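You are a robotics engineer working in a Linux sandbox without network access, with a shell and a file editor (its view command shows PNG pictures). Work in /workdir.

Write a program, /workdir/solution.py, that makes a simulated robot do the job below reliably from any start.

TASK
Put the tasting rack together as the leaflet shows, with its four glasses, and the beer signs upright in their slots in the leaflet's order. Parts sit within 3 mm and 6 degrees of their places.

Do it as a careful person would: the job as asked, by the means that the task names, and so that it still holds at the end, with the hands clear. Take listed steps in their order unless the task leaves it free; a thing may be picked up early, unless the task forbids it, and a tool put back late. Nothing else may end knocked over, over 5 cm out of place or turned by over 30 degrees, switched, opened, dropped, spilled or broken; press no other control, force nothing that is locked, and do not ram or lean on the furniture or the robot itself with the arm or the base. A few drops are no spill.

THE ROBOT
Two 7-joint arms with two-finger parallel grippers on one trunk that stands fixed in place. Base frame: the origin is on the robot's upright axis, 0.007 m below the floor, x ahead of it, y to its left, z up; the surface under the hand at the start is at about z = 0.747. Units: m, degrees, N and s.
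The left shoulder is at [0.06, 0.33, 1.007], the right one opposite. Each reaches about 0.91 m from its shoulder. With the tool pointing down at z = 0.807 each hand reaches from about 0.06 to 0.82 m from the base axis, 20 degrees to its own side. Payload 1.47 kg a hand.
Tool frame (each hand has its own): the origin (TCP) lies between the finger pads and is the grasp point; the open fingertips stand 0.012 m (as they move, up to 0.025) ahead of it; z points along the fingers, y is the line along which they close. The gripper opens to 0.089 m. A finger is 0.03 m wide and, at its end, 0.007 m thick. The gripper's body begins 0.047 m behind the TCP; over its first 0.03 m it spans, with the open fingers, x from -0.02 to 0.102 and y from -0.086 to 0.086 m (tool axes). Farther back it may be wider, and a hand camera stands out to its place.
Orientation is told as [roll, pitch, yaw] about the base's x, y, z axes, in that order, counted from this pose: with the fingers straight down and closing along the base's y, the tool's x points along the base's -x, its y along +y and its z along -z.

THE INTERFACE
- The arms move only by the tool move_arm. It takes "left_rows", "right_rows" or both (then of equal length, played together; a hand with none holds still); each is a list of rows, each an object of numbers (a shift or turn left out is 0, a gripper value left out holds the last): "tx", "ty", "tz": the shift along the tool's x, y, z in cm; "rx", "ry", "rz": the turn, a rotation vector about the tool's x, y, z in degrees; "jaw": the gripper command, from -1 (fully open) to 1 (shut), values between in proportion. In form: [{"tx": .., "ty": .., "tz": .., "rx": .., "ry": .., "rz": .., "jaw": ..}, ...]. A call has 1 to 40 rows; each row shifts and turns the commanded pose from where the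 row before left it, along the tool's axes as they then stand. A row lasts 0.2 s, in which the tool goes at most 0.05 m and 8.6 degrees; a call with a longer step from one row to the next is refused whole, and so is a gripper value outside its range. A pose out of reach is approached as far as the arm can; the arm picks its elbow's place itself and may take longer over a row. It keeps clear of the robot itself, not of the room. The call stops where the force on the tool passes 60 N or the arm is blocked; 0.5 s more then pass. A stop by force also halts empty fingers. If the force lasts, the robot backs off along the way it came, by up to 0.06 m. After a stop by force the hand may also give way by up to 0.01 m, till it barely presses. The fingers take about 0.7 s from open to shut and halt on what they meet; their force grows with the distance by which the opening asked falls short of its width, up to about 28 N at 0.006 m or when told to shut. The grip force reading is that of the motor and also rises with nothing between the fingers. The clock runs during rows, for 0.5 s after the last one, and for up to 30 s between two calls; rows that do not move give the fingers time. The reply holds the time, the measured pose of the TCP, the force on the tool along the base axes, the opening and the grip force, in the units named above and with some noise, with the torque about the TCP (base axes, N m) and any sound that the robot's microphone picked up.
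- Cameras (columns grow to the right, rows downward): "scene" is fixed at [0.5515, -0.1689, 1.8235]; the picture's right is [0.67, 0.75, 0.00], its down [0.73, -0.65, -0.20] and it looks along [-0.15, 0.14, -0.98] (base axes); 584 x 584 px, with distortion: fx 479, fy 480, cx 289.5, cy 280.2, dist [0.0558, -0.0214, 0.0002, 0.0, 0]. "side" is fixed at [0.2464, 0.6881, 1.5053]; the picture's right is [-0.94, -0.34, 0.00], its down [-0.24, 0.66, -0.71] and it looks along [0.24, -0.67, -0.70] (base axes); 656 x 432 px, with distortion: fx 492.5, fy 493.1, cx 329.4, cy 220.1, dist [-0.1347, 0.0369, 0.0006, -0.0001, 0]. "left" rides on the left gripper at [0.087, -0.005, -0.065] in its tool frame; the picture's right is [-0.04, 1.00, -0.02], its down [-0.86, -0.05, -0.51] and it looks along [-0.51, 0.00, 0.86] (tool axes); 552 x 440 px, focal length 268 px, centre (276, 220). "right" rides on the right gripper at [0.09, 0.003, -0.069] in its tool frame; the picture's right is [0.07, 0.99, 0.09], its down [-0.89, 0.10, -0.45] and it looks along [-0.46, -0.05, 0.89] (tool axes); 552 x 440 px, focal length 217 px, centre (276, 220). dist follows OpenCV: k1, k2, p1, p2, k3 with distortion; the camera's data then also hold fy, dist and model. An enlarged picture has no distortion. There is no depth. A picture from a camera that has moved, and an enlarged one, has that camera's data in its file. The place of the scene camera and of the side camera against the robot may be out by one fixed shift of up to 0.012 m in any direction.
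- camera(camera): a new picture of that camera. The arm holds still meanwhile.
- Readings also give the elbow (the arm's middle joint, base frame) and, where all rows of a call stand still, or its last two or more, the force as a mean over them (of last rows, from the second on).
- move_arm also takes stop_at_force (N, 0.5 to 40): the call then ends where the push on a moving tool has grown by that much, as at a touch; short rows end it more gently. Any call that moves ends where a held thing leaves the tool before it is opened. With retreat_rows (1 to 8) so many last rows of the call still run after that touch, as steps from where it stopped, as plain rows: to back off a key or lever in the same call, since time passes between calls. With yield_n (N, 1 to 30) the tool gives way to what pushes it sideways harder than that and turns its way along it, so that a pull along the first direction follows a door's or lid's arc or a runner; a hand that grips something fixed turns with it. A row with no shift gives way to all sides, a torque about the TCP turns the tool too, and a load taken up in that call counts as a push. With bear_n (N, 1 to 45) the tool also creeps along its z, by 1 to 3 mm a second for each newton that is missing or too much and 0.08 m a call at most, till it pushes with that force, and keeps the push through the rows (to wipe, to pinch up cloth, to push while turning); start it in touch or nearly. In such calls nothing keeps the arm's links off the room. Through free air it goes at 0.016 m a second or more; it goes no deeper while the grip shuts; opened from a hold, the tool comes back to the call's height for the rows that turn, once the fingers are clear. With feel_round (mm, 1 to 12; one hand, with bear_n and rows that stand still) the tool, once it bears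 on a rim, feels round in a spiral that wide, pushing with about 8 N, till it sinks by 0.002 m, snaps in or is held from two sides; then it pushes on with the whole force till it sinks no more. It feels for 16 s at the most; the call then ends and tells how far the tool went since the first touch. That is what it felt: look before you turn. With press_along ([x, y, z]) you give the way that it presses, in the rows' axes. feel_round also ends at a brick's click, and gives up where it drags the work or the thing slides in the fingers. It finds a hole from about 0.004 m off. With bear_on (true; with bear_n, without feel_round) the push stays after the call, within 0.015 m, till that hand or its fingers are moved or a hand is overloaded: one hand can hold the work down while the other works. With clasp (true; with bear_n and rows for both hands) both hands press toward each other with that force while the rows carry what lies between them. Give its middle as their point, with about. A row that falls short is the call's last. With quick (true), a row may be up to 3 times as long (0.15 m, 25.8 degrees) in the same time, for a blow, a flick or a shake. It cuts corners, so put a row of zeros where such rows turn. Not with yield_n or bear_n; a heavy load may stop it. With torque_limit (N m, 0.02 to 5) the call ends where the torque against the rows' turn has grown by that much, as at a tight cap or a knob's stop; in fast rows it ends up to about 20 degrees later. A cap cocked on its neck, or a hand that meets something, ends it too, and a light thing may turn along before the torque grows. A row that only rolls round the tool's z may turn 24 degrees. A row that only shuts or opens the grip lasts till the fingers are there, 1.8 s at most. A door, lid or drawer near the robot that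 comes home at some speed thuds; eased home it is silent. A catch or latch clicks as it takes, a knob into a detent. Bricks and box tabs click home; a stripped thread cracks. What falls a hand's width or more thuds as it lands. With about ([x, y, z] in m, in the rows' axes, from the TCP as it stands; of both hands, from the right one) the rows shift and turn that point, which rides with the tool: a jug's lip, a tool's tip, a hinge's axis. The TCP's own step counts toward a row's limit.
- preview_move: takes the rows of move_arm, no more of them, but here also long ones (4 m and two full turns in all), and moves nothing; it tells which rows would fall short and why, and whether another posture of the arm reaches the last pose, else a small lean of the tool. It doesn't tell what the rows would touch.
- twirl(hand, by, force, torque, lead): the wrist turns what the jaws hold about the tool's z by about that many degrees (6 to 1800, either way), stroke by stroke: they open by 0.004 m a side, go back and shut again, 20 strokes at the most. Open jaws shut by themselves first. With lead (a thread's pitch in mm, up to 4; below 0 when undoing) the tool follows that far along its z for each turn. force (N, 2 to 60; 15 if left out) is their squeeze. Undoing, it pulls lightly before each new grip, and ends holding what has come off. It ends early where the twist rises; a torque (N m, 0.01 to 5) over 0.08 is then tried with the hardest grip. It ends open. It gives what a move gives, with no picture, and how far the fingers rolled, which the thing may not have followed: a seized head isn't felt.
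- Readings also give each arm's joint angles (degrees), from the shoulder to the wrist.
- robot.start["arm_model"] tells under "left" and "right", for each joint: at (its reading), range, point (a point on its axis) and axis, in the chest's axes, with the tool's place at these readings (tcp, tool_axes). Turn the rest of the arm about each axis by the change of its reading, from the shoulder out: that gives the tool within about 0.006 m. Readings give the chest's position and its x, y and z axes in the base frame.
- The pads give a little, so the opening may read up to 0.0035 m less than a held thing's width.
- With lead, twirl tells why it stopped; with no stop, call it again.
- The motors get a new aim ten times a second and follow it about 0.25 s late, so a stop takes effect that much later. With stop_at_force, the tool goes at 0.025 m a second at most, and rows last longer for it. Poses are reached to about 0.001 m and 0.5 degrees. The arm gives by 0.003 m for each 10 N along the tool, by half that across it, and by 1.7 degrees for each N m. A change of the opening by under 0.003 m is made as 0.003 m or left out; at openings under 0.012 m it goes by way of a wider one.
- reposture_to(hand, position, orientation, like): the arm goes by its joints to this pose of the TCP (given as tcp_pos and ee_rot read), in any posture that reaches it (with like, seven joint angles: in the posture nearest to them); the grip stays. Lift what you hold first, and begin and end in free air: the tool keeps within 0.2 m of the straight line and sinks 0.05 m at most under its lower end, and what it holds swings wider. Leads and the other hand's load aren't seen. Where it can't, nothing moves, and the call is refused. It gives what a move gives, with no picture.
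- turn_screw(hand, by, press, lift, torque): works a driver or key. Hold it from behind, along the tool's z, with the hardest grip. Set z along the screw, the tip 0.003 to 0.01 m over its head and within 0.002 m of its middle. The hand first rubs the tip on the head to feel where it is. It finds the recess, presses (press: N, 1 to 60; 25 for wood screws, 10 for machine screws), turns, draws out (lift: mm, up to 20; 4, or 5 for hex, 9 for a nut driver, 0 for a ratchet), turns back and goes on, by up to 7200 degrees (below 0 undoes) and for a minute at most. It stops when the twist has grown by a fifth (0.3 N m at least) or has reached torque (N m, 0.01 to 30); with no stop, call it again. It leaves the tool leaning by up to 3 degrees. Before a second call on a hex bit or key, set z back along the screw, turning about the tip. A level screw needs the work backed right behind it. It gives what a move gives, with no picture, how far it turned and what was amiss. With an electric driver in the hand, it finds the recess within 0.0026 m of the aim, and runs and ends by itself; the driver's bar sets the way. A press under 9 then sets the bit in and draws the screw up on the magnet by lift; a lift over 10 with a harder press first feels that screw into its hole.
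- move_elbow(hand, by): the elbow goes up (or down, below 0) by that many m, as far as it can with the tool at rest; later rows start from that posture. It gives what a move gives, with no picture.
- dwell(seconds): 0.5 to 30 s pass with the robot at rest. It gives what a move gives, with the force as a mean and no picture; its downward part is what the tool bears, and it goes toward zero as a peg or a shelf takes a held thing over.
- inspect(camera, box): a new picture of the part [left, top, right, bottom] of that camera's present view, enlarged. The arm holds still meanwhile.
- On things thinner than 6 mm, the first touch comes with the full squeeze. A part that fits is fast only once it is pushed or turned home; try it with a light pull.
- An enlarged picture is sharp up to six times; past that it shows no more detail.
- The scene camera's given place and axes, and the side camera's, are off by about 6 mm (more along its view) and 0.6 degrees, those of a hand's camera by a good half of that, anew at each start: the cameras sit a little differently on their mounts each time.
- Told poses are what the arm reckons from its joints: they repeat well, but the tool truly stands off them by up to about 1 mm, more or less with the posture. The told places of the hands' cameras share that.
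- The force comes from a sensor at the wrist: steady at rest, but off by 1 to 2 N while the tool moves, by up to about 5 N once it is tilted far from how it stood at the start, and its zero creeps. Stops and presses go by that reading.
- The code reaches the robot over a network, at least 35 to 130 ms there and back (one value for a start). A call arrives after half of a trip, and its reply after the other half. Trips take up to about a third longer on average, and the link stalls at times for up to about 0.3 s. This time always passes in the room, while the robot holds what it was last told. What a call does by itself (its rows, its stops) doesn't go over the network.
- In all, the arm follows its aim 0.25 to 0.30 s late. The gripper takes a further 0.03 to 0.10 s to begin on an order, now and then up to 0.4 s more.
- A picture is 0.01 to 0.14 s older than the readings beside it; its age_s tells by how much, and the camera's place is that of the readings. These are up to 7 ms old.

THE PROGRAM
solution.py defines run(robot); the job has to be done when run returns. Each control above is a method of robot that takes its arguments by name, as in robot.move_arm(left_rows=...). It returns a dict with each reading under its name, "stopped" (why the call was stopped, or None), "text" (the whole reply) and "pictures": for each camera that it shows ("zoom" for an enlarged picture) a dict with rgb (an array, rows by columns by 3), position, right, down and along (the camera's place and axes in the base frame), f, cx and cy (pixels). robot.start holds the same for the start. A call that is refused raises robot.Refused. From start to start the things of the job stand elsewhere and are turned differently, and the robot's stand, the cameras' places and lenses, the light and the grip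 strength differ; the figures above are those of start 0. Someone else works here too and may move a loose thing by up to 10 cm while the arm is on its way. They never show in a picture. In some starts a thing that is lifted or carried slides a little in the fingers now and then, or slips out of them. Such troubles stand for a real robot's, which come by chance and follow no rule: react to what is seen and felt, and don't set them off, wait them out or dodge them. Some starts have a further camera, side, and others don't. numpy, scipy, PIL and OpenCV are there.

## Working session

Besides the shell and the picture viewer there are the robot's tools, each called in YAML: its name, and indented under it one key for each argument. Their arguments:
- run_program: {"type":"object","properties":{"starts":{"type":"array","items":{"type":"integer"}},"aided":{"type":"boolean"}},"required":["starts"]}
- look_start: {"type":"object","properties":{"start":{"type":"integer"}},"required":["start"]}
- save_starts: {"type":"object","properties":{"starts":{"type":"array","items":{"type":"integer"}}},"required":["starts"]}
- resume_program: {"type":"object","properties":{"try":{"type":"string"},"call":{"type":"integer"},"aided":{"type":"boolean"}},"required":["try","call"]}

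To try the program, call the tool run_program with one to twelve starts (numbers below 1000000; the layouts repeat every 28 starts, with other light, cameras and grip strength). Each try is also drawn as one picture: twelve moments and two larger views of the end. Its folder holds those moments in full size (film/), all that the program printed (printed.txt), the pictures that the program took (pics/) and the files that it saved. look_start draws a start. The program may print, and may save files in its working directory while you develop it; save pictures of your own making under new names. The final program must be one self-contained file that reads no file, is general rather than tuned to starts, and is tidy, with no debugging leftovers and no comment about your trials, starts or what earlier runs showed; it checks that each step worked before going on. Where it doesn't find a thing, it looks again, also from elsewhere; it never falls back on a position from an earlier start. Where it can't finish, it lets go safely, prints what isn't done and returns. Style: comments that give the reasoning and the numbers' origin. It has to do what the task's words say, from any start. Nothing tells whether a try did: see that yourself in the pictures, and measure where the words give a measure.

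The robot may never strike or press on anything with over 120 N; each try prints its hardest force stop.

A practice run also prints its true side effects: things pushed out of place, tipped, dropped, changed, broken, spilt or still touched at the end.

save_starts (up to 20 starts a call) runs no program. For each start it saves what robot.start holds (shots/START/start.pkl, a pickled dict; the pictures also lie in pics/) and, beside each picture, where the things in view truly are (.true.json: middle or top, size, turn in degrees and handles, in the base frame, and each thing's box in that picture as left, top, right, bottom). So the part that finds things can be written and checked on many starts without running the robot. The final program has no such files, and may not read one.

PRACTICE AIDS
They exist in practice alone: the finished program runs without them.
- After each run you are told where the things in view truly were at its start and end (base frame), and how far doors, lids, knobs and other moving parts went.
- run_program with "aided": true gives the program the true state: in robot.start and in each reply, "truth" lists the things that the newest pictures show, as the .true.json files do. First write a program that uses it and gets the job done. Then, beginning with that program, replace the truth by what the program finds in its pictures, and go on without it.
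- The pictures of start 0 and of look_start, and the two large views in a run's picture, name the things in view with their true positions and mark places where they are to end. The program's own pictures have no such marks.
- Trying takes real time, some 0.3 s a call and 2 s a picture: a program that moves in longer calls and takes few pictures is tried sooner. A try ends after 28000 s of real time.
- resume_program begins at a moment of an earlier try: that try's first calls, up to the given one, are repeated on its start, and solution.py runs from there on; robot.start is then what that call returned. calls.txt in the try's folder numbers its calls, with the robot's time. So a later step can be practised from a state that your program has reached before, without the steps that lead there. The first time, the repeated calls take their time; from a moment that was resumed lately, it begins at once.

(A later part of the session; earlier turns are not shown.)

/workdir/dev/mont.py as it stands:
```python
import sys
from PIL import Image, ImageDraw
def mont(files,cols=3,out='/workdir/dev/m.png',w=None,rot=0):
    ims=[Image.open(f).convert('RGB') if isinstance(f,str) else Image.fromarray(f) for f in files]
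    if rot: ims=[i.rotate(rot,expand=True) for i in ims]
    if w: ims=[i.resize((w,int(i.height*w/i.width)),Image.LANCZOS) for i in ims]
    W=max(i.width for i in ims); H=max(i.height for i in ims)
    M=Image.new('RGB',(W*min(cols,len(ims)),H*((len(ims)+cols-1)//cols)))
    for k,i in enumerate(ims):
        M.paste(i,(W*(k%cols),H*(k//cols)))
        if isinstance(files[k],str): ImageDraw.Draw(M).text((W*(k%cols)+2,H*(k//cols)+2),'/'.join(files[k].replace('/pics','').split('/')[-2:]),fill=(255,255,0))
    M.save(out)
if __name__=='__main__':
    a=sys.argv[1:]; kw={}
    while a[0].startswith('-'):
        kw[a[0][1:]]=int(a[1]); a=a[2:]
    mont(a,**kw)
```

View /workdir/dev/m.png

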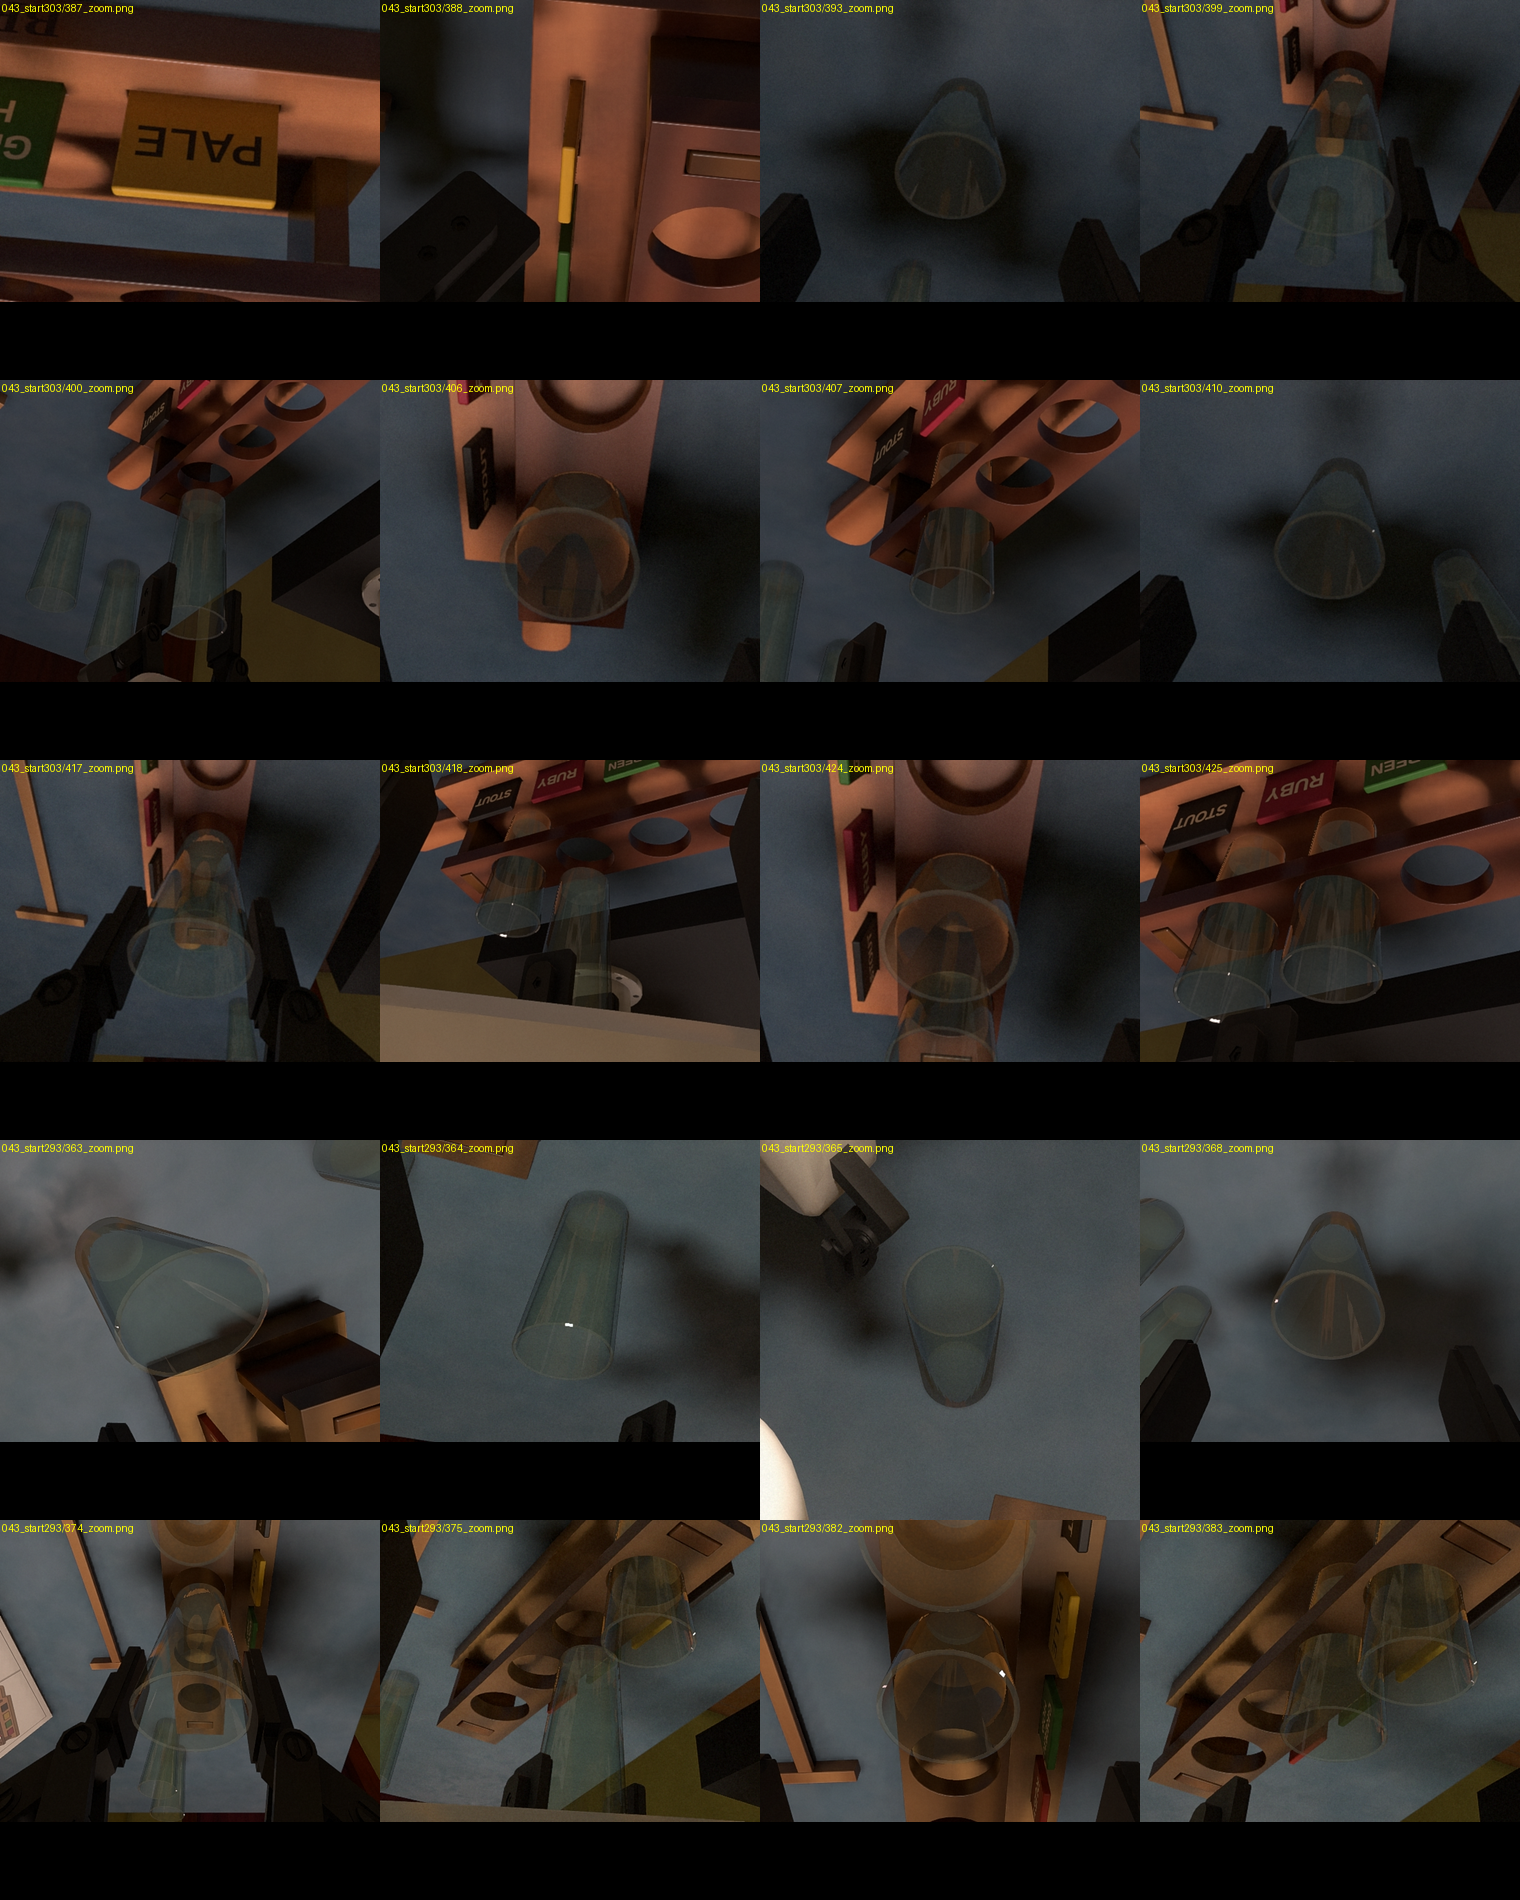

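run_program:
  starts: [304,305,306,307,308,309,310,311,312,313,314,315]

```text
start 304: the program ran to its end; ended at 500 s after 254 calls; force stops 0; side effects: none; picture: runs/044_start304/film.png
truly, at the start (base frame, m): tasting paddle middle [0.49, 0.071, 0.743], turned 108.0 degrees; rack upright middle [0.703, -0.341, 0.771], turned 97.0 degrees; rack upright middle [0.802, -0.328, 0.771], turned 97.0 degrees; glass rail middle [0.697, -0.009, 0.749], turned -81.0 degrees; tasting glass middle [0.559, 0.268, 0.779], turned 14.0 degrees; tasting glass middle [0.736, 0.296, 0.779], turned 111.0 degrees; tasting glass middle [0.359, 0.315, 0.779], turned 135.0 degrees; tasting glass middle [0.482, 0.415, 0.779], turned -149.0 degrees; red beer sign middle [0.819, -0.245, 0.763], turned 97.0 degrees; green beer sign middle [0.665, -0.265, 0.763], turned 97.0 degrees; yellow beer sign middle [0.717, -0.259, 0.763], turned -83.0 degrees; black beer sign middle [0.768, -0.252, 0.763], turned -83.0 degrees; wooden rest middle [0.693, 0.053, 0.739], turned -81.0 degrees
truly, at the end (base frame, m): tasting paddle middle [0.491, 0.071, 0.743], turned 107.0 degrees; rack upright middle [0.527, -0.11, 0.771], turned 107.0 degrees; rack upright middle [0.441, 0.166, 0.771], turned 107.0 degrees; glass rail middle [0.484, 0.028, 0.797], turned -73.0 degrees; tasting glass middle [0.495, -0.004, 0.797], turned 1.0 degrees; tasting glass middle [0.456, 0.121, 0.797], turned 99.0 degrees; tasting glass middle [0.514, -0.066, 0.797], turned -151.0 degrees; tasting glass middle [0.475, 0.058, 0.797], turned -162.0 degrees; red beer sign middle [0.567, -0.049, 0.763], turned 107.0 degrees; green beer sign middle [0.547, 0.014, 0.763], turned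 108.0 degrees; yellow beer sign middle [0.528, 0.076, 0.763], turned -73.0 degrees; black beer sign middle [0.508, 0.139, 0.763], turned -72.0 degrees; wooden rest middle [0.694, 0.053, 0.739], turned -81.0 degrees; slotted block middle [0.746, -0.29, 0.743], turned -82.0 degrees
The rack is complete.

start 305: the program ran to its end; ended at 570 s after 299 calls; force stops 0; side effects: none; picture: runs/044_start305/film.png
truly, at the start (base frame, m): tasting paddle middle [0.609, 0.094, 0.748], turned -96.0 degrees; rack upright middle [0.497, -0.319, 0.778], turned 85.0 degrees; rack upright middle [0.601, -0.328, 0.778], turned 85.0 degrees; glass rail middle [0.471, 0.015, 0.745], turned -87.0 degrees; tasting glass middle [0.878, 0.379, 0.787], turned 164.0 degrees; tasting glass middle [0.533, 0.585, 0.787], turned -149.0 degrees; tasting glass middle [0.566, 0.357, 0.787], turned -88.0 degrees; tasting glass middle [0.786, 0.286, 0.787], turned 32.0 degrees; red beer sign middle [0.583, -0.243, 0.77], turned -95.0 degrees; green beer sign middle [0.637, -0.247, 0.77], turned -95.0 degrees; yellow beer sign middle [0.529, -0.238, 0.77], turned -95.0 degrees; black beer sign middle [0.475, -0.234, 0.77], turned -95.0 degrees; slotted block middle [0.553, -0.277, 0.748], turned -95.0 degrees
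truly, at the end (base frame, m): tasting paddle middle [0.61, 0.095, 0.748], turned -96.0 degrees; rack upright middle [0.652, 0.285, 0.778], turned 84.0 degrees; rack upright middle [0.618, -0.017, 0.778], turned 83.0 degrees; glass rail middle [0.636, 0.134, 0.805], turned -96.0 degrees; tasting glass middle [0.632, 0.101, 0.805], turned 36.0 degrees; tasting glass middle [0.647, 0.236, 0.805], turned -156.0 degrees; tasting glass middle [0.624, 0.032, 0.805], turned -97.0 degrees; tasting glass middle [0.64, 0.169, 0.805], turned 84.0 degrees; red beer sign middle [0.589, 0.243, 0.77], turned -96.0 degrees; green beer sign middle [0.581, 0.175, 0.77], turned -97.0 degrees; yellow beer sign middle [0.573, 0.107, 0.77], turned -97.0 degrees; black beer sign middle [0.566, 0.038, 0.77], turned -97.0 degrees; slotted block middle [0.553, -0.277, 0.748], turned -95.0 degrees; wooden rest middle [0.759, 0.094, 0.744], turned -101.0 degrees; rack leaflet middle [0.958, 0.077, 0.88], turned -96.0 degrees
Looking again: the glass is not where it should be.
The rack is complete.

start 306: the program ran to its end; ended at 689 s after 329 calls; force stops 0; side effects: none; picture: runs/044_start306/film.png
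truly, at the start (base frame, m): tasting paddle middle [0.422, 0.076, 0.753], turned -72.0 degrees; rack upright middle [0.557, -0.31, 0.783], turned 93.0 degrees; rack upright middle [0.662, -0.305, 0.783], turned 93.0 degrees; glass rail middle [0.632, 0.105, 0.761], turned 93.0 degrees; tasting glass middle [0.39, 0.389, 0.792], turned 76.0 degrees; tasting glass middle [0.318, 0.513, 0.792], turned -7.0 degrees; tasting glass middle [0.515, 0.397, 0.792], turned 28.0 degrees; tasting glass middle [0.455, 0.478, 0.792], turned -156.0 degrees; red beer sign middle [0.524, -0.227, 0.775], turned 93.0 degrees; green beer sign middle [0.578, -0.225, 0.775], turned 93.0 degrees; yellow beer sign middle [0.633, -0.222, 0.775], turned 93.0 degrees; black beer sign middle [0.688, -0.22, 0.775], turned 93.0 degrees; wooden rest middle [0.604, 0.073, 0.749], turned -80.0 degrees; slotted block middle [0.607, -0.26, 0.753], turned -87.0 degrees; rack leaflet middle [0.803, 0.132, 0.873], turned -79.0 degrees
truly, at the end (base frame, m): tasting paddle middle [0.422, 0.077, 0.753], turned -71.0 degrees; rack upright middle [0.381, 0.269, 0.783], turned 108.0 degrees; rack upright middle [0.478, -0.022, 0.783], turned 109.0 degrees; glass rail middle [0.43, 0.123, 0.81], turned 108.0 degrees; tasting glass middle [0.461, 0.024, 0.811], turned 62.0 degrees; tasting glass middle [0.397, 0.223, 0.811], turned -48.0 degrees; tasting glass middle [0.418, 0.156, 0.811], turned 17.0 degrees; tasting glass middle [0.441, 0.091, 0.811], turned -168.0 degrees; red beer sign middle [0.34, 0.204, 0.775], turned 108.0 degrees; green beer sign middle [0.362, 0.138, 0.775], turned 109.0 degrees; yellow beer sign middle [0.384, 0.072, 0.775], turned 109.0 degrees; black beer sign middle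 [0.406, 0.007, 0.775], turned 109.0 degrees; wooden rest middle [0.604, 0.073, 0.749], turned -80.0 degrees; rack leaflet middle [0.803, 0.132, 0.873], turned -79.0 degrees; slotted block middle [0.607, -0.26, 0.753], turned -87.0 degrees
Looking again: the sign slipped out of the fingers.
Looking again: the sign is not where it should be.
The rack is complete.

start 307: the program ran to its end; ended at 475 s after 243 calls; force stops 0; side effects: none; picture: runs/044_start307/film.png
truly, at the start (base frame, m): tasting paddle middle [0.605, -0.022, 0.749], turned -90.0 degrees; rack upright middle [0.601, -0.423, 0.776], turned 132.0 degrees; rack upright middle [0.672, -0.36, 0.776], turned 132.0 degrees; glass rail middle [0.723, -0.028, 0.758], turned 86.0 degrees; tasting glass middle [0.393, 0.278, 0.784], turned 65.0 degrees; tasting glass middle [0.481, 0.35, 0.784], turned 23.0 degrees; tasting glass middle [0.589, 0.293, 0.784], turned -4.0 degrees; tasting glass middle [0.485, -0.004, 0.784], turned 25.0 degrees; red beer sign middle [0.531, -0.384, 0.769], turned 132.0 degrees; green beer sign middle [0.641, -0.286, 0.769], turned 132.0 degrees; yellow beer sign middle [0.568, -0.351, 0.769], turned 132.0 degrees; black beer sign middle [0.605, -0.319, 0.769], turned 132.0 degrees; slotted block middle [0.608, -0.36, 0.749], turned -48.0 degrees; wooden rest middle [0.733, -0.025, 0.747], turned -82.0 degrees
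truly, at the end (base frame, m): tasting paddle middle [0.606, -0.021, 0.749], turned -90.0 degrees; rack upright middle [0.623, 0.154, 0.776], turned 90.0 degrees; rack upright middle [0.625, -0.121, 0.776], turned 90.0 degrees; glass rail middle [0.624, 0.017, 0.801], turned 91.0 degrees; tasting glass middle [0.624, 0.109, 0.801], turned 65.0 degrees; tasting glass middle [0.624, 0.047, 0.801], turned 23.0 degrees; tasting glass middle [0.626, -0.078, 0.801], turned -4.0 degrees; tasting glass middle [0.625, -0.015, 0.801], turned 25.0 degrees; red beer sign middle [0.571, 0.11, 0.769], turned 91.0 degrees; green beer sign middle [0.572, 0.048, 0.769], turned 90.0 degrees; yellow beer sign middle [0.572, -0.015, 0.769], turned 90.0 degrees; black beer sign middle [0.573, -0.077, 0.769], turned 90.0 degrees; wooden rest middle [0.733, -0.025, 0.747], turned -82.0 degrees; rack leaflet middle [0.914, 0.031, 0.876], turned -74.0 degrees; slotted block middle [0.608, -0.36, 0.749], turned -49.0 degrees
The rack is complete.

start 308: the program ran to its end; ended at 455 s after 240 calls; force stops 0; side effects: none; picture: runs/044_start308/film.png
truly, at the start (base frame, m): tasting paddle middle [0.46, -0.058, 0.756], turned -108.0 degrees; rack upright middle [0.407, -0.436, 0.786], turned 94.0 degrees; rack upright middle [0.509, -0.429, 0.786], turned 92.0 degrees; glass rail middle [0.635, -0.054, 0.764], turned -95.0 degrees; tasting glass middle [0.34, 0.001, 0.794], turned 124.0 degrees; tasting glass middle [0.396, 0.334, 0.794], turned 171.0 degrees; tasting glass middle [0.399, 0.172, 0.794], turned -103.0 degrees; tasting glass middle [0.667, 0.391, 0.794], turned 123.0 degrees; red beer sign middle [0.426, -0.352, 0.777], turned 94.0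 degrees; green beer sign middle [0.373, -0.355, 0.777], turned 94.0 degrees; yellow beer sign middle [0.479, -0.348, 0.777], turned 94.0 degrees; black beer sign middle [0.533, -0.345, 0.777], turned 94.0 degrees; slotted block middle [0.455, -0.386, 0.756], turned -86.0 degrees; wooden rest middle [0.613, -0.017, 0.752], turned -110.0 degrees; rack leaflet middle [0.821, -0.102, 0.89], turned -99.0 degrees
truly, at the end (base frame, m): tasting paddle middle [0.46, -0.057, 0.756], turned -108.0 degrees; rack upright middle [0.54, 0.118, 0.786], turned 72.0 degrees; rack upright middle [0.446, -0.167, 0.786], turned 72.0 degrees; glass rail middle [0.493, -0.024, 0.812], turned -108.0 degrees; tasting glass middle [0.462, -0.121, 0.813], turned 136.0 degrees; tasting glass middle [0.524, 0.072, 0.813], turned -178.0 degrees; tasting glass middle [0.482, -0.057, 0.813], turned -91.0 degrees; tasting glass middle [0.503, 0.007, 0.813], turned 134.0 degrees; red beer sign middle [0.47, 0.09, 0.777], turned 72.0 degrees; green beer sign middle [0.449, 0.026, 0.777], turned 72.0 degrees; yellow beer sign middle [0.428, -0.039, 0.777], turned 72.0 degrees; black beer sign middle [0.406, -0.103, 0.777], turned 72.0 degrees; wooden rest middle [0.613, -0.017, 0.752], turned -110.0 degrees; rack leaflet middle [0.821, -0.102, 0.89], turned -99.0 degrees; slotted block middle [0.454, -0.386, 0.756], turned -87.0 degrees
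The rack is complete.

start 309: the program ran to its end; ended at 457 s after 242 calls; force stops 0; side effects: none; picture: runs/044_start309/film.png
truly, at the start (base frame, m): tasting paddle middle [0.45, 0.063, 0.749], turned 81.0 degrees; rack upright middle [0.385, -0.348, 0.779], turned 86.0 degrees; rack upright middle [0.487, -0.355, 0.779], turned 86.0 degrees; glass rail middle [0.579, 0.124, 0.758], turned 107.0 degrees; tasting glass middle [0.287, 0.117, 0.787], turned -171.0 degrees; tasting glass middle [0.489, 0.472, 0.787], turned 28.0 degrees; tasting glass middle [0.391, 0.385, 0.787], turned 105.0 degrees; tasting glass middle [0.632, 0.336, 0.787], turned -2.0 degrees; red beer sign middle [0.416, -0.268, 0.771], turned 86.0 degrees; green beer sign middle [0.363, -0.264, 0.771], turned 86.0 degrees; yellow beer sign middle [0.521, -0.276, 0.771], turned -94.0 degrees; black beer sign middle [0.468, -0.272, 0.771], turned -94.0 degrees; rack leaflet middle [0.777, -0.019, 0.867], turned -85.0 degrees; wooden rest middle [0.577, 0.102, 0.746], turned -99.0 degrees; slotted block middle [0.439, -0.306, 0.749], turned -94.0 degrees
truly, at the end (base frame, m): tasting paddle middle [0.45, 0.063, 0.749], turned 81.0 degrees; rack upright middle [0.4, -0.12, 0.779], turned 81.0 degrees; rack upright middle [0.447, 0.173, 0.779], turned 81.0 degrees; glass rail middle [0.423, 0.026, 0.805], turned 81.0 degrees; tasting glass middle [0.43, 0.058, 0.805], turned -179.0 degrees; tasting glass middle [0.418, -0.008, 0.805], turned 29.0 degrees; tasting glass middle [0.408, -0.073, 0.805], turned 96.0 degrees; tasting glass middle [0.439, 0.124, 0.805], turned -11.0 degrees; red beer sign middle [0.464, -0.082, 0.771], turned 81.0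 degrees; green beer sign middle [0.474, -0.016, 0.771], turned 81.0 degrees; yellow beer sign middle [0.486, 0.05, 0.771], turned -99.0 degrees; black beer sign middle [0.496, 0.117, 0.771], turned -99.0 degrees; rack leaflet middle [0.777, -0.019, 0.867], turned -85.0 degrees; slotted block middle [0.439, -0.306, 0.749], turned -94.0 degrees; wooden rest middle [0.577, 0.102, 0.746], turned -99.0 degrees
The rack is complete.

start 310: the program ran to its end; ended at 466 s after 242 calls; force stops 0; side effects: none; picture: runs/044_start310/film.png
truly, at the start (base frame, m): tasting paddle middle [0.465, 0.016, 0.75], turned 91.0 degrees; rack upright middle [0.479, -0.383, 0.779], turned 53.0 degrees; rack upright middle [0.558, -0.441, 0.779], turned 53.0 degrees; glass rail middle [0.688, -0.043, 0.759], turned -80.0 degrees; tasting glass middle [0.483, 0.257, 0.787], turned -97.0 degrees; tasting glass middle [0.37, 0.328, 0.787], turned 50.0 degrees; tasting glass middle [0.675, 0.312, 0.787], turned -39.0 degrees; tasting glass middle [0.756, 0.211, 0.787], turned -140.0 degrees; red beer sign middle [0.627, -0.394, 0.771], turned 53.0 degrees; green beer sign middle [0.504, -0.303, 0.771], turned 53.0 degrees; yellow beer sign middle [0.586, -0.364, 0.771], turned 53.0 degrees; black beer sign middle [0.545, -0.333, 0.771], turned 53.0 degrees; slotted block middle [0.545, -0.376, 0.75], turned -127.0 degrees; wooden rest middle [0.681, -0.047, 0.747], turned -83.0 degrees
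truly, at the end (base frame, m): tasting paddle middle [0.465, 0.016, 0.75], turned 91.0 degrees; rack upright middle [0.45, -0.168, 0.779], turned 91.0 degrees; rack upright middle [0.443, 0.12, 0.779], turned 91.0 degrees; glass rail middle [0.447, -0.024, 0.804], turned -89.0 degrees; tasting glass middle [0.447, -0.058, 0.804], turned -95.0 degrees; tasting glass middle [0.449, -0.123, 0.805], turned -8.0 degrees; tasting glass middle [0.445, 0.073, 0.805], turned -38.0 degrees; tasting glass middle [0.447, 0.008, 0.805], turned -109.0 degrees; red beer sign middle [0.504, -0.121, 0.771], turned 91.0 degrees; green beer sign middle [0.503, -0.056, 0.771], turned 92.0 degrees; yellow beer sign middle [0.501, 0.01, 0.771], turned 91.0 degrees; black beer sign middle [0.5, 0.075, 0.771], turned 92.0 degrees; wooden rest middle [0.682, -0.047, 0.747], turned -83.0 degrees; slotted block middle [0.545, -0.376, 0.75], turned -126.0 degrees
The rack is complete.

start 311: the program ran to its end; ended at 472 s after 250 calls; force stops 0; side effects: none; picture: runs/044_start311/film.png
truly, at the start (base frame, m): tasting paddle middle [0.512, 0.086, 0.751], turned -100.0 degrees; rack upright middle [0.509, -0.377, 0.782], turned 100.0 degrees; rack upright middle [0.615, -0.36, 0.782], turned 100.0 degrees; glass rail middle [0.643, 0.059, 0.76], turned 82.0 degrees; tasting glass middle [0.47, 0.426, 0.79], turned -142.0 degrees; tasting glass middle [0.666, 0.392, 0.79], turned -121.0 degrees; tasting glass middle [0.799, 0.213, 0.79], turned 56.0 degrees; tasting glass middle [0.866, 0.368, 0.79], turned -154.0 degrees; yellow beer sign middle [0.63, -0.27, 0.773], turned 100.0 degrees; green beer sign middle [0.465, -0.298, 0.773], turned 100.0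 degrees; red beer sign middle [0.52, -0.289, 0.773], turned -80.0 degrees; black beer sign middle [0.575, -0.279, 0.773], turned -80.0 degrees; slotted block middle [0.554, -0.321, 0.751], turned -80.0 degrees; wooden rest middle [0.654, 0.042, 0.747], turned -87.0 degrees
truly, at the end (base frame, m): tasting paddle middle [0.512, 0.086, 0.751], turned -100.0 degrees; rack upright middle [0.566, 0.279, 0.782], turned -99.0 degrees; rack upright middle [0.515, -0.03, 0.782], turned 81.0 degrees; glass rail middle [0.541, 0.124, 0.81], turned 81.0 degrees; tasting glass middle [0.535, 0.089, 0.81], turned -152.0 degrees; tasting glass middle [0.547, 0.159, 0.81], turned -130.0 degrees; tasting glass middle [0.523, 0.019, 0.81], turned 76.0 degrees; tasting glass middle [0.558, 0.229, 0.81], turned 136.0 degrees; yellow beer sign middle [0.498, 0.24, 0.773], turned -100.0 degrees; green beer sign middle [0.487, 0.169, 0.773], turned 80.0 degrees; red beer sign middle [0.475, 0.1, 0.773], turned -100.0 degrees; black beer sign middle [0.464, 0.03, 0.773], turned -99.0 degrees; wooden rest middle [0.654, 0.042, 0.747], turned -87.0 degrees; rack leaflet middle [0.861, -0.076, 0.885], turned -96.0 degrees; slotted block middle [0.554, -0.321, 0.751], turned -81.0 degrees
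The rack is complete.

start 312: the program ran to its end; ended at 474 s after 245 calls; force stops 0; side effects: none; picture: runs/044_start312/film.png
truly, at the start (base frame, m): tasting paddle middle [0.5, 0.117, 0.755], turned -97.0 degrees; rack upright middle [0.426, -0.241, 0.784], turned 97.0 degrees; rack upright middle [0.523, -0.229, 0.784], turned 97.0 degrees; glass rail middle [0.666, -0.028, 0.765], turned 80.0 degrees; tasting glass middle [0.78, 0.4, 0.791], turned 33.0 degrees; tasting glass middle [0.421, 0.302, 0.791], turned 148.0 degrees; tasting glass middle [0.628, 0.244, 0.791], turned 103.0 degrees; tasting glass middle [0.649, 0.429, 0.791], turned 104.0 degrees; red beer sign middle [0.49, -0.155, 0.776], turned -83.0 degrees; green beer sign middle [0.541, -0.149, 0.776], turned -83.0 degrees; yellow beer sign middle [0.44, -0.161, 0.776], turned 97.0 degrees; black beer sign middle [0.39, -0.167, 0.776], turned 97.0 degrees; slotted block middle [0.469, -0.192, 0.755], turned -83.0 degrees; wooden rest middle [0.666, -0.028, 0.753], turned -100.0 degrees
truly, at the end (base frame, m): tasting paddle middle [0.5, 0.117, 0.755], turned -97.0 degrees; rack upright middle [0.542, 0.295, 0.784], turned 83.0 degrees; rack upright middle [0.507, 0.013, 0.784], turned 83.0 degrees; glass rail middle [0.524, 0.154, 0.809], turned 83.0 degrees; tasting glass middle [0.537, 0.248, 0.809], turned -35.0 degrees; tasting glass middle [0.52, 0.121, 0.809], turned 141.0 degrees; tasting glass middle [0.512, 0.057, 0.809], turned 96.0 degrees; tasting glass middle [0.528, 0.185, 0.809], turned 98.0 degrees; red beer sign middle [0.482, 0.256, 0.776], turned -97.0 degrees; green beer sign middle [0.474, 0.193, 0.776], turned -98.0 degrees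; yellow beer sign middle [0.467, 0.129, 0.776], turned 83.0 degrees; black beer sign middle [0.458, 0.065, 0.776], turned 83.0 degrees; wooden rest middle [0.666, -0.028, 0.753], turned -100.0 degrees; slotted block middle [0.469, -0.192, 0.755], turned -83.0 degrees; rack leaflet middle [0.853, 0.016, 0.871], turned -93.0 degrees
The rack is complete.

start 313: the program ran to its end; ended at 439 s after 239 calls; force stops 0; side effects: none; picture: runs/044_start313/film.png
truly, at the start (base frame, m): tasting paddle middle [0.463, -0.012, 0.743], turned -75.0 degrees; rack upright middle [0.584, -0.352, 0.772], turned 94.0 degrees; rack upright middle [0.682, -0.345, 0.772], turned 94.0 degrees; glass rail middle [0.649, -0.009, 0.749], turned 90.0 degrees; tasting glass middle [0.609, 0.29, 0.78], turned -39.0 degrees; tasting glass middle [0.293, 0.408, 0.78], turned -24.0 degrees; tasting glass middle [0.315, 0.226, 0.78], turned 78.0 degrees; tasting glass middle [0.469, 0.392, 0.78], turned -146.0 degrees; red beer sign middle [0.704, -0.265, 0.764], turned 94.0 degrees; green beer sign middle [0.602, -0.272, 0.764], turned -86.0 degrees; yellow beer sign middle [0.551, -0.275, 0.764], turned -86.0 degrees; black beer sign middle [0.653, -0.269, 0.764], turned 94.0 degrees; wooden rest middle [0.62, 0.018, 0.74], turned -87.0 degrees; rack leaflet middle [0.803, 0.132, 0.861], turned -85.0 degrees
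truly, at the end (base frame, m): tasting paddle middle [0.463, -0.012, 0.743], turned -75.0 degrees; rack upright middle [0.433, 0.169, 0.772], turned 105.0 degrees; rack upright middle [0.509, -0.107, 0.772], turned 105.0 degrees; glass rail middle [0.471, 0.031, 0.797], turned 105.0 degrees; tasting glass middle [0.497, -0.063, 0.797], turned -54.0 degrees; tasting glass middle [0.446, 0.126, 0.797], turned 21.0 degrees; tasting glass middle [0.481, 0.0, 0.797], turned 63.0 degrees; tasting glass middle [0.463, 0.061, 0.797], turned -160.0 degrees; red beer sign middle [0.393, 0.11, 0.764], turned 106.0 degrees; green beer sign middle [0.41, 0.047, 0.764], turned -74.0 degrees; yellow beer sign middle [0.427, -0.015, 0.764], turned -75.0 degrees; black beer sign middle [0.445, -0.077, 0.764], turned 106.0 degrees; wooden rest middle [0.62, 0.018, 0.74], turned -87.0 degrees; rack leaflet middle [0.803, 0.132, 0.861], turned -85.0 degrees; slotted block middle [0.63, -0.305, 0.743], turned -86.0 degrees
The rack is complete.

start 314: the program ran to its end; ended at 529 s after 276 calls; force stops 0; side effects: none; picture: runs/044_start314/film.png
truly, at the start (base frame, m): tasting paddle middle [0.452, 0.122, 0.759], turned -89.0 degrees; rack upright middle [0.5, -0.246, 0.79], turned 64.0 degrees; rack upright middle [0.596, -0.289, 0.79], turned 66.0 degrees; glass rail middle [0.589, 0.151, 0.768], turned 106.0 degrees; tasting glass middle [0.392, 0.538, 0.798], turned 3.0 degrees; tasting glass middle [0.603, 0.387, 0.798], turned -52.0 degrees; tasting glass middle [0.503, 0.419, 0.798], turned -95.0 degrees; tasting glass middle [0.318, 0.338, 0.798], turned -77.0 degrees; red beer sign middle [0.507, -0.157, 0.781], turned 66.0 degrees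; green beer sign middle [0.657, -0.223, 0.781], turned 66.0 degrees; yellow beer sign middle [0.557, -0.179, 0.781], turned -114.0 degrees; black beer sign middle [0.607, -0.201, 0.781], turned -114.0 degrees; slotted block middle [0.567, -0.224, 0.759], turned -114.0 degrees; wooden rest middle [0.597, 0.134, 0.756], turned -91.0 degrees
truly, at the end (base frame, m): tasting paddle middle [0.452, 0.122, 0.759], turned -89.0 degrees; rack upright middle [0.47, 0.319, 0.79], turned 91.0 degrees; rack upright middle [0.475, 0.011, 0.79], turned 91.0 degrees; glass rail middle [0.473, 0.164, 0.817], turned 91.0 degrees; tasting glass middle [0.472, 0.268, 0.817], turned 4.0 degrees; tasting glass middle [0.473, 0.13, 0.817], turned -51.0 degrees; tasting glass middle [0.473, 0.198, 0.817], turned -101.0 degrees; tasting glass middle [0.474, 0.061, 0.817], turned -76.0 degrees; red beer sign middle [0.412, 0.268, 0.781], turned 91.0 degrees; green beer sign middle [0.413, 0.199, 0.781], turned 91.0 degrees; yellow beer sign middle [0.414, 0.129, 0.781], turned -89.0 degrees; black beer sign middle [0.415, 0.06, 0.781], turned -89.0 degrees; wooden rest middle [0.598, 0.134, 0.756], turned -91.0 degrees; rack leaflet middle [0.815, 0.159, 0.891], turned -94.0 degrees; slotted block middle [0.568, -0.224, 0.759], turned -114.0 degrees
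Looking again: the glass is not where it should be.
The rack is complete.

start 315: the program ran to its end; ended at 508 s after 256 calls; force stops 0; side effects: none; picture: runs/044_start315/film.png
truly, at the start (base frame, m): tasting paddle middle [0.542, 0.134, 0.744], turned -80.0 degrees; rack upright middle [0.673, -0.269, 0.772], turned 123.0 degrees; rack upright middle [0.753, -0.216, 0.772], turned 123.0 degrees; glass rail middle [0.667, 0.081, 0.754], turned 81.0 degrees; tasting glass middle [0.451, 0.544, 0.78], turned -91.0 degrees; tasting glass middle [0.571, 0.482, 0.78], turned -173.0 degrees; tasting glass middle [0.419, 0.172, 0.78], turned 168.0 degrees; tasting glass middle [0.499, 0.367, 0.78], turned 23.0 degrees; red beer sign middle [0.65, -0.192, 0.764], turned 123.0 degrees; green beer sign middle [0.608, -0.219, 0.764], turned 123.0 degrees; yellow beer sign middle [0.733, -0.137, 0.764], turned -57.0 degrees; black beer sign middle [0.692, -0.164, 0.764], turned -57.0 degrees; slotted block middle [0.689, -0.206, 0.744], turned -57.0 degrees; wooden rest middle [0.678, 0.082, 0.742], turned -80.0 degrees
truly, at the end (base frame, m): tasting paddle middle [0.542, 0.134, 0.744], turned -80.0 degrees; rack upright middle [0.531, 0.313, 0.772], turned 100.0 degrees; rack upright middle [0.578, 0.037, 0.772], turned 100.0 degrees; glass rail middle [0.555, 0.174, 0.797], turned 100.0 degrees; tasting glass middle [0.539, 0.268, 0.797], turned -81.0 degrees; tasting glass middle [0.561, 0.143, 0.797], turned -163.0 degrees; tasting glass middle [0.55, 0.206, 0.797], turned 178.0 degrees; tasting glass middle [0.571, 0.081, 0.797], turned 33.0 degrees; red beer sign middle [0.486, 0.26, 0.764], turned 100.0 degrees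; green beer sign middle [0.497, 0.198, 0.764], turned 100.0 degrees; yellow beer sign middle [0.508, 0.135, 0.764], turned -80.0 degrees; black beer sign middle [0.518, 0.073, 0.764], turned -80.0 degrees; wooden rest middle [0.678, 0.082, 0.742], turned -80.0 degrees; rack leaflet middle [0.839, 0.254, 0.87], turned -76.0 degrees; slotted block middle [0.689, -0.207, 0.744], turned -56.0 degrees
The rack is complete.
```

```bash
cd /workdir && cp solution.py bak/solution_044.py && python3 dev/endcheck.py <<'E'
304|491 71 107|527 -110 107 441 166 107|484 28 -73|495 -4 456 121 514 -66 475 58|r 567 -49 107 g 547 14 108 y 528 76 -73 b 508 139 -72
305|610 95 -96|652 285 84 618 -17 83|636 134 -96|632 101 647 236 624 32 640 169|r 589 243 -96 g 581 175 -97 y 573 107 -97 b 566 38 -97
306|422 77 -71|381 269 108 478 -22 109|430 123 108|461 24 397 223 418 156 441 91|r 340 204 108 g 362 138 109 y 384 72 109 b 406 7 109
307|606 -21 -90|623 154 90 625 -121 90|624 17 91|624 109 624 47 626 -78 625 -15|r 571 110 91 g 572 48 90 y 572 -15 90 b 573 -77 90
308|460 -57 -108|540 118 72 446 -167 72|493 -24 -108|462 -121 524 72 482 -57 503 7|r 470 90 72 g 449 26 72 y 428 -39 72 b 406 -103 72
309|450 63 81|400 -120 81 447 173 81|423 26 81|430 58 418 -8 408 -73 439 124|r 464 -82 81 g 474 -16 81 y 486 50 -99 b 496 117 -99
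310|465 16 91|450 -168 91 443 120 91|447 -24 -89|447 -58 449 -123 445 73 447 8|r 504 -121 91 g 503 -56 92 y 501 10 91 b 500 75 92
311|512 86 -100|566 279 -99 515 -30 81|541 124 81|535 89 547 159 523 19 558 229|y 498 240 -100 g 487 169 80 r 475 100 -100 b 464 30 -99
312|500 117 -97|542 295 83 507 13 83|524 154 83|537 248 520 121 512 57 528 185|r 482 256 -97 g 474 193 -98 y 467 129 83 b 458 65 83
313|463 -12 -75|433 169 105 509 -107 105|471 31 105|497 -63 446 126 481 0 463 61|r 393 110 106 g 410 47 -74 y 427 -15 -75 b 445 -77 106
314|452 122 -89|470 319 91 475 11 91|473 164 91|472 268 473 130 473 198 474 61|r 412 268 91 g 413 199 91 y 414 129 -89 b 415 60 -89
315|542 134 -80|531 313 100 578 37 100|555 174 100|539 268 561 143 550 206 571 81|r 486 260 100 g 497 198 100 y 508 135 -80 b 518 73 -80
E
python3 dev/mont.py -cols 3 -w 480 $(ls runs/044_start306/pics/*zoom.png | tail -22 | awk 'NR==4||NR==9||NR==14||NR==19||NR==21||NR==22')
```

```text
304 max off 1.6 mm, 1 deg from handle: bygr layout 24
305 max off 1.4 mm, 1 deg from handle: bygr layout 25
306 max off 1.6 mm, 1 deg from handle: bygr layout 26
307 max off 1.6 mm, 1 deg from handle: bygr layout 27
308 max off 1.6 mm, 0 deg from handle: bygr layout 0
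309 max off 1.8 mm, 0 deg from handle: bygr layout 1
310 max off 1.8 mm, 1 deg from handle: bygr layout 2
311 max off 1.1 mm, 1 deg from handle: brgy layout 3
312 max off 1.4 mm, 1 deg from handle: bygr layout 4
313 max off 1.4 mm, 1 deg from handle: bygr layout 5
314 max off 1.3 mm, 0 deg from handle: bygr layout 6
315 max off 1.3 mm, 0 deg from handle: bygr layout 7
```

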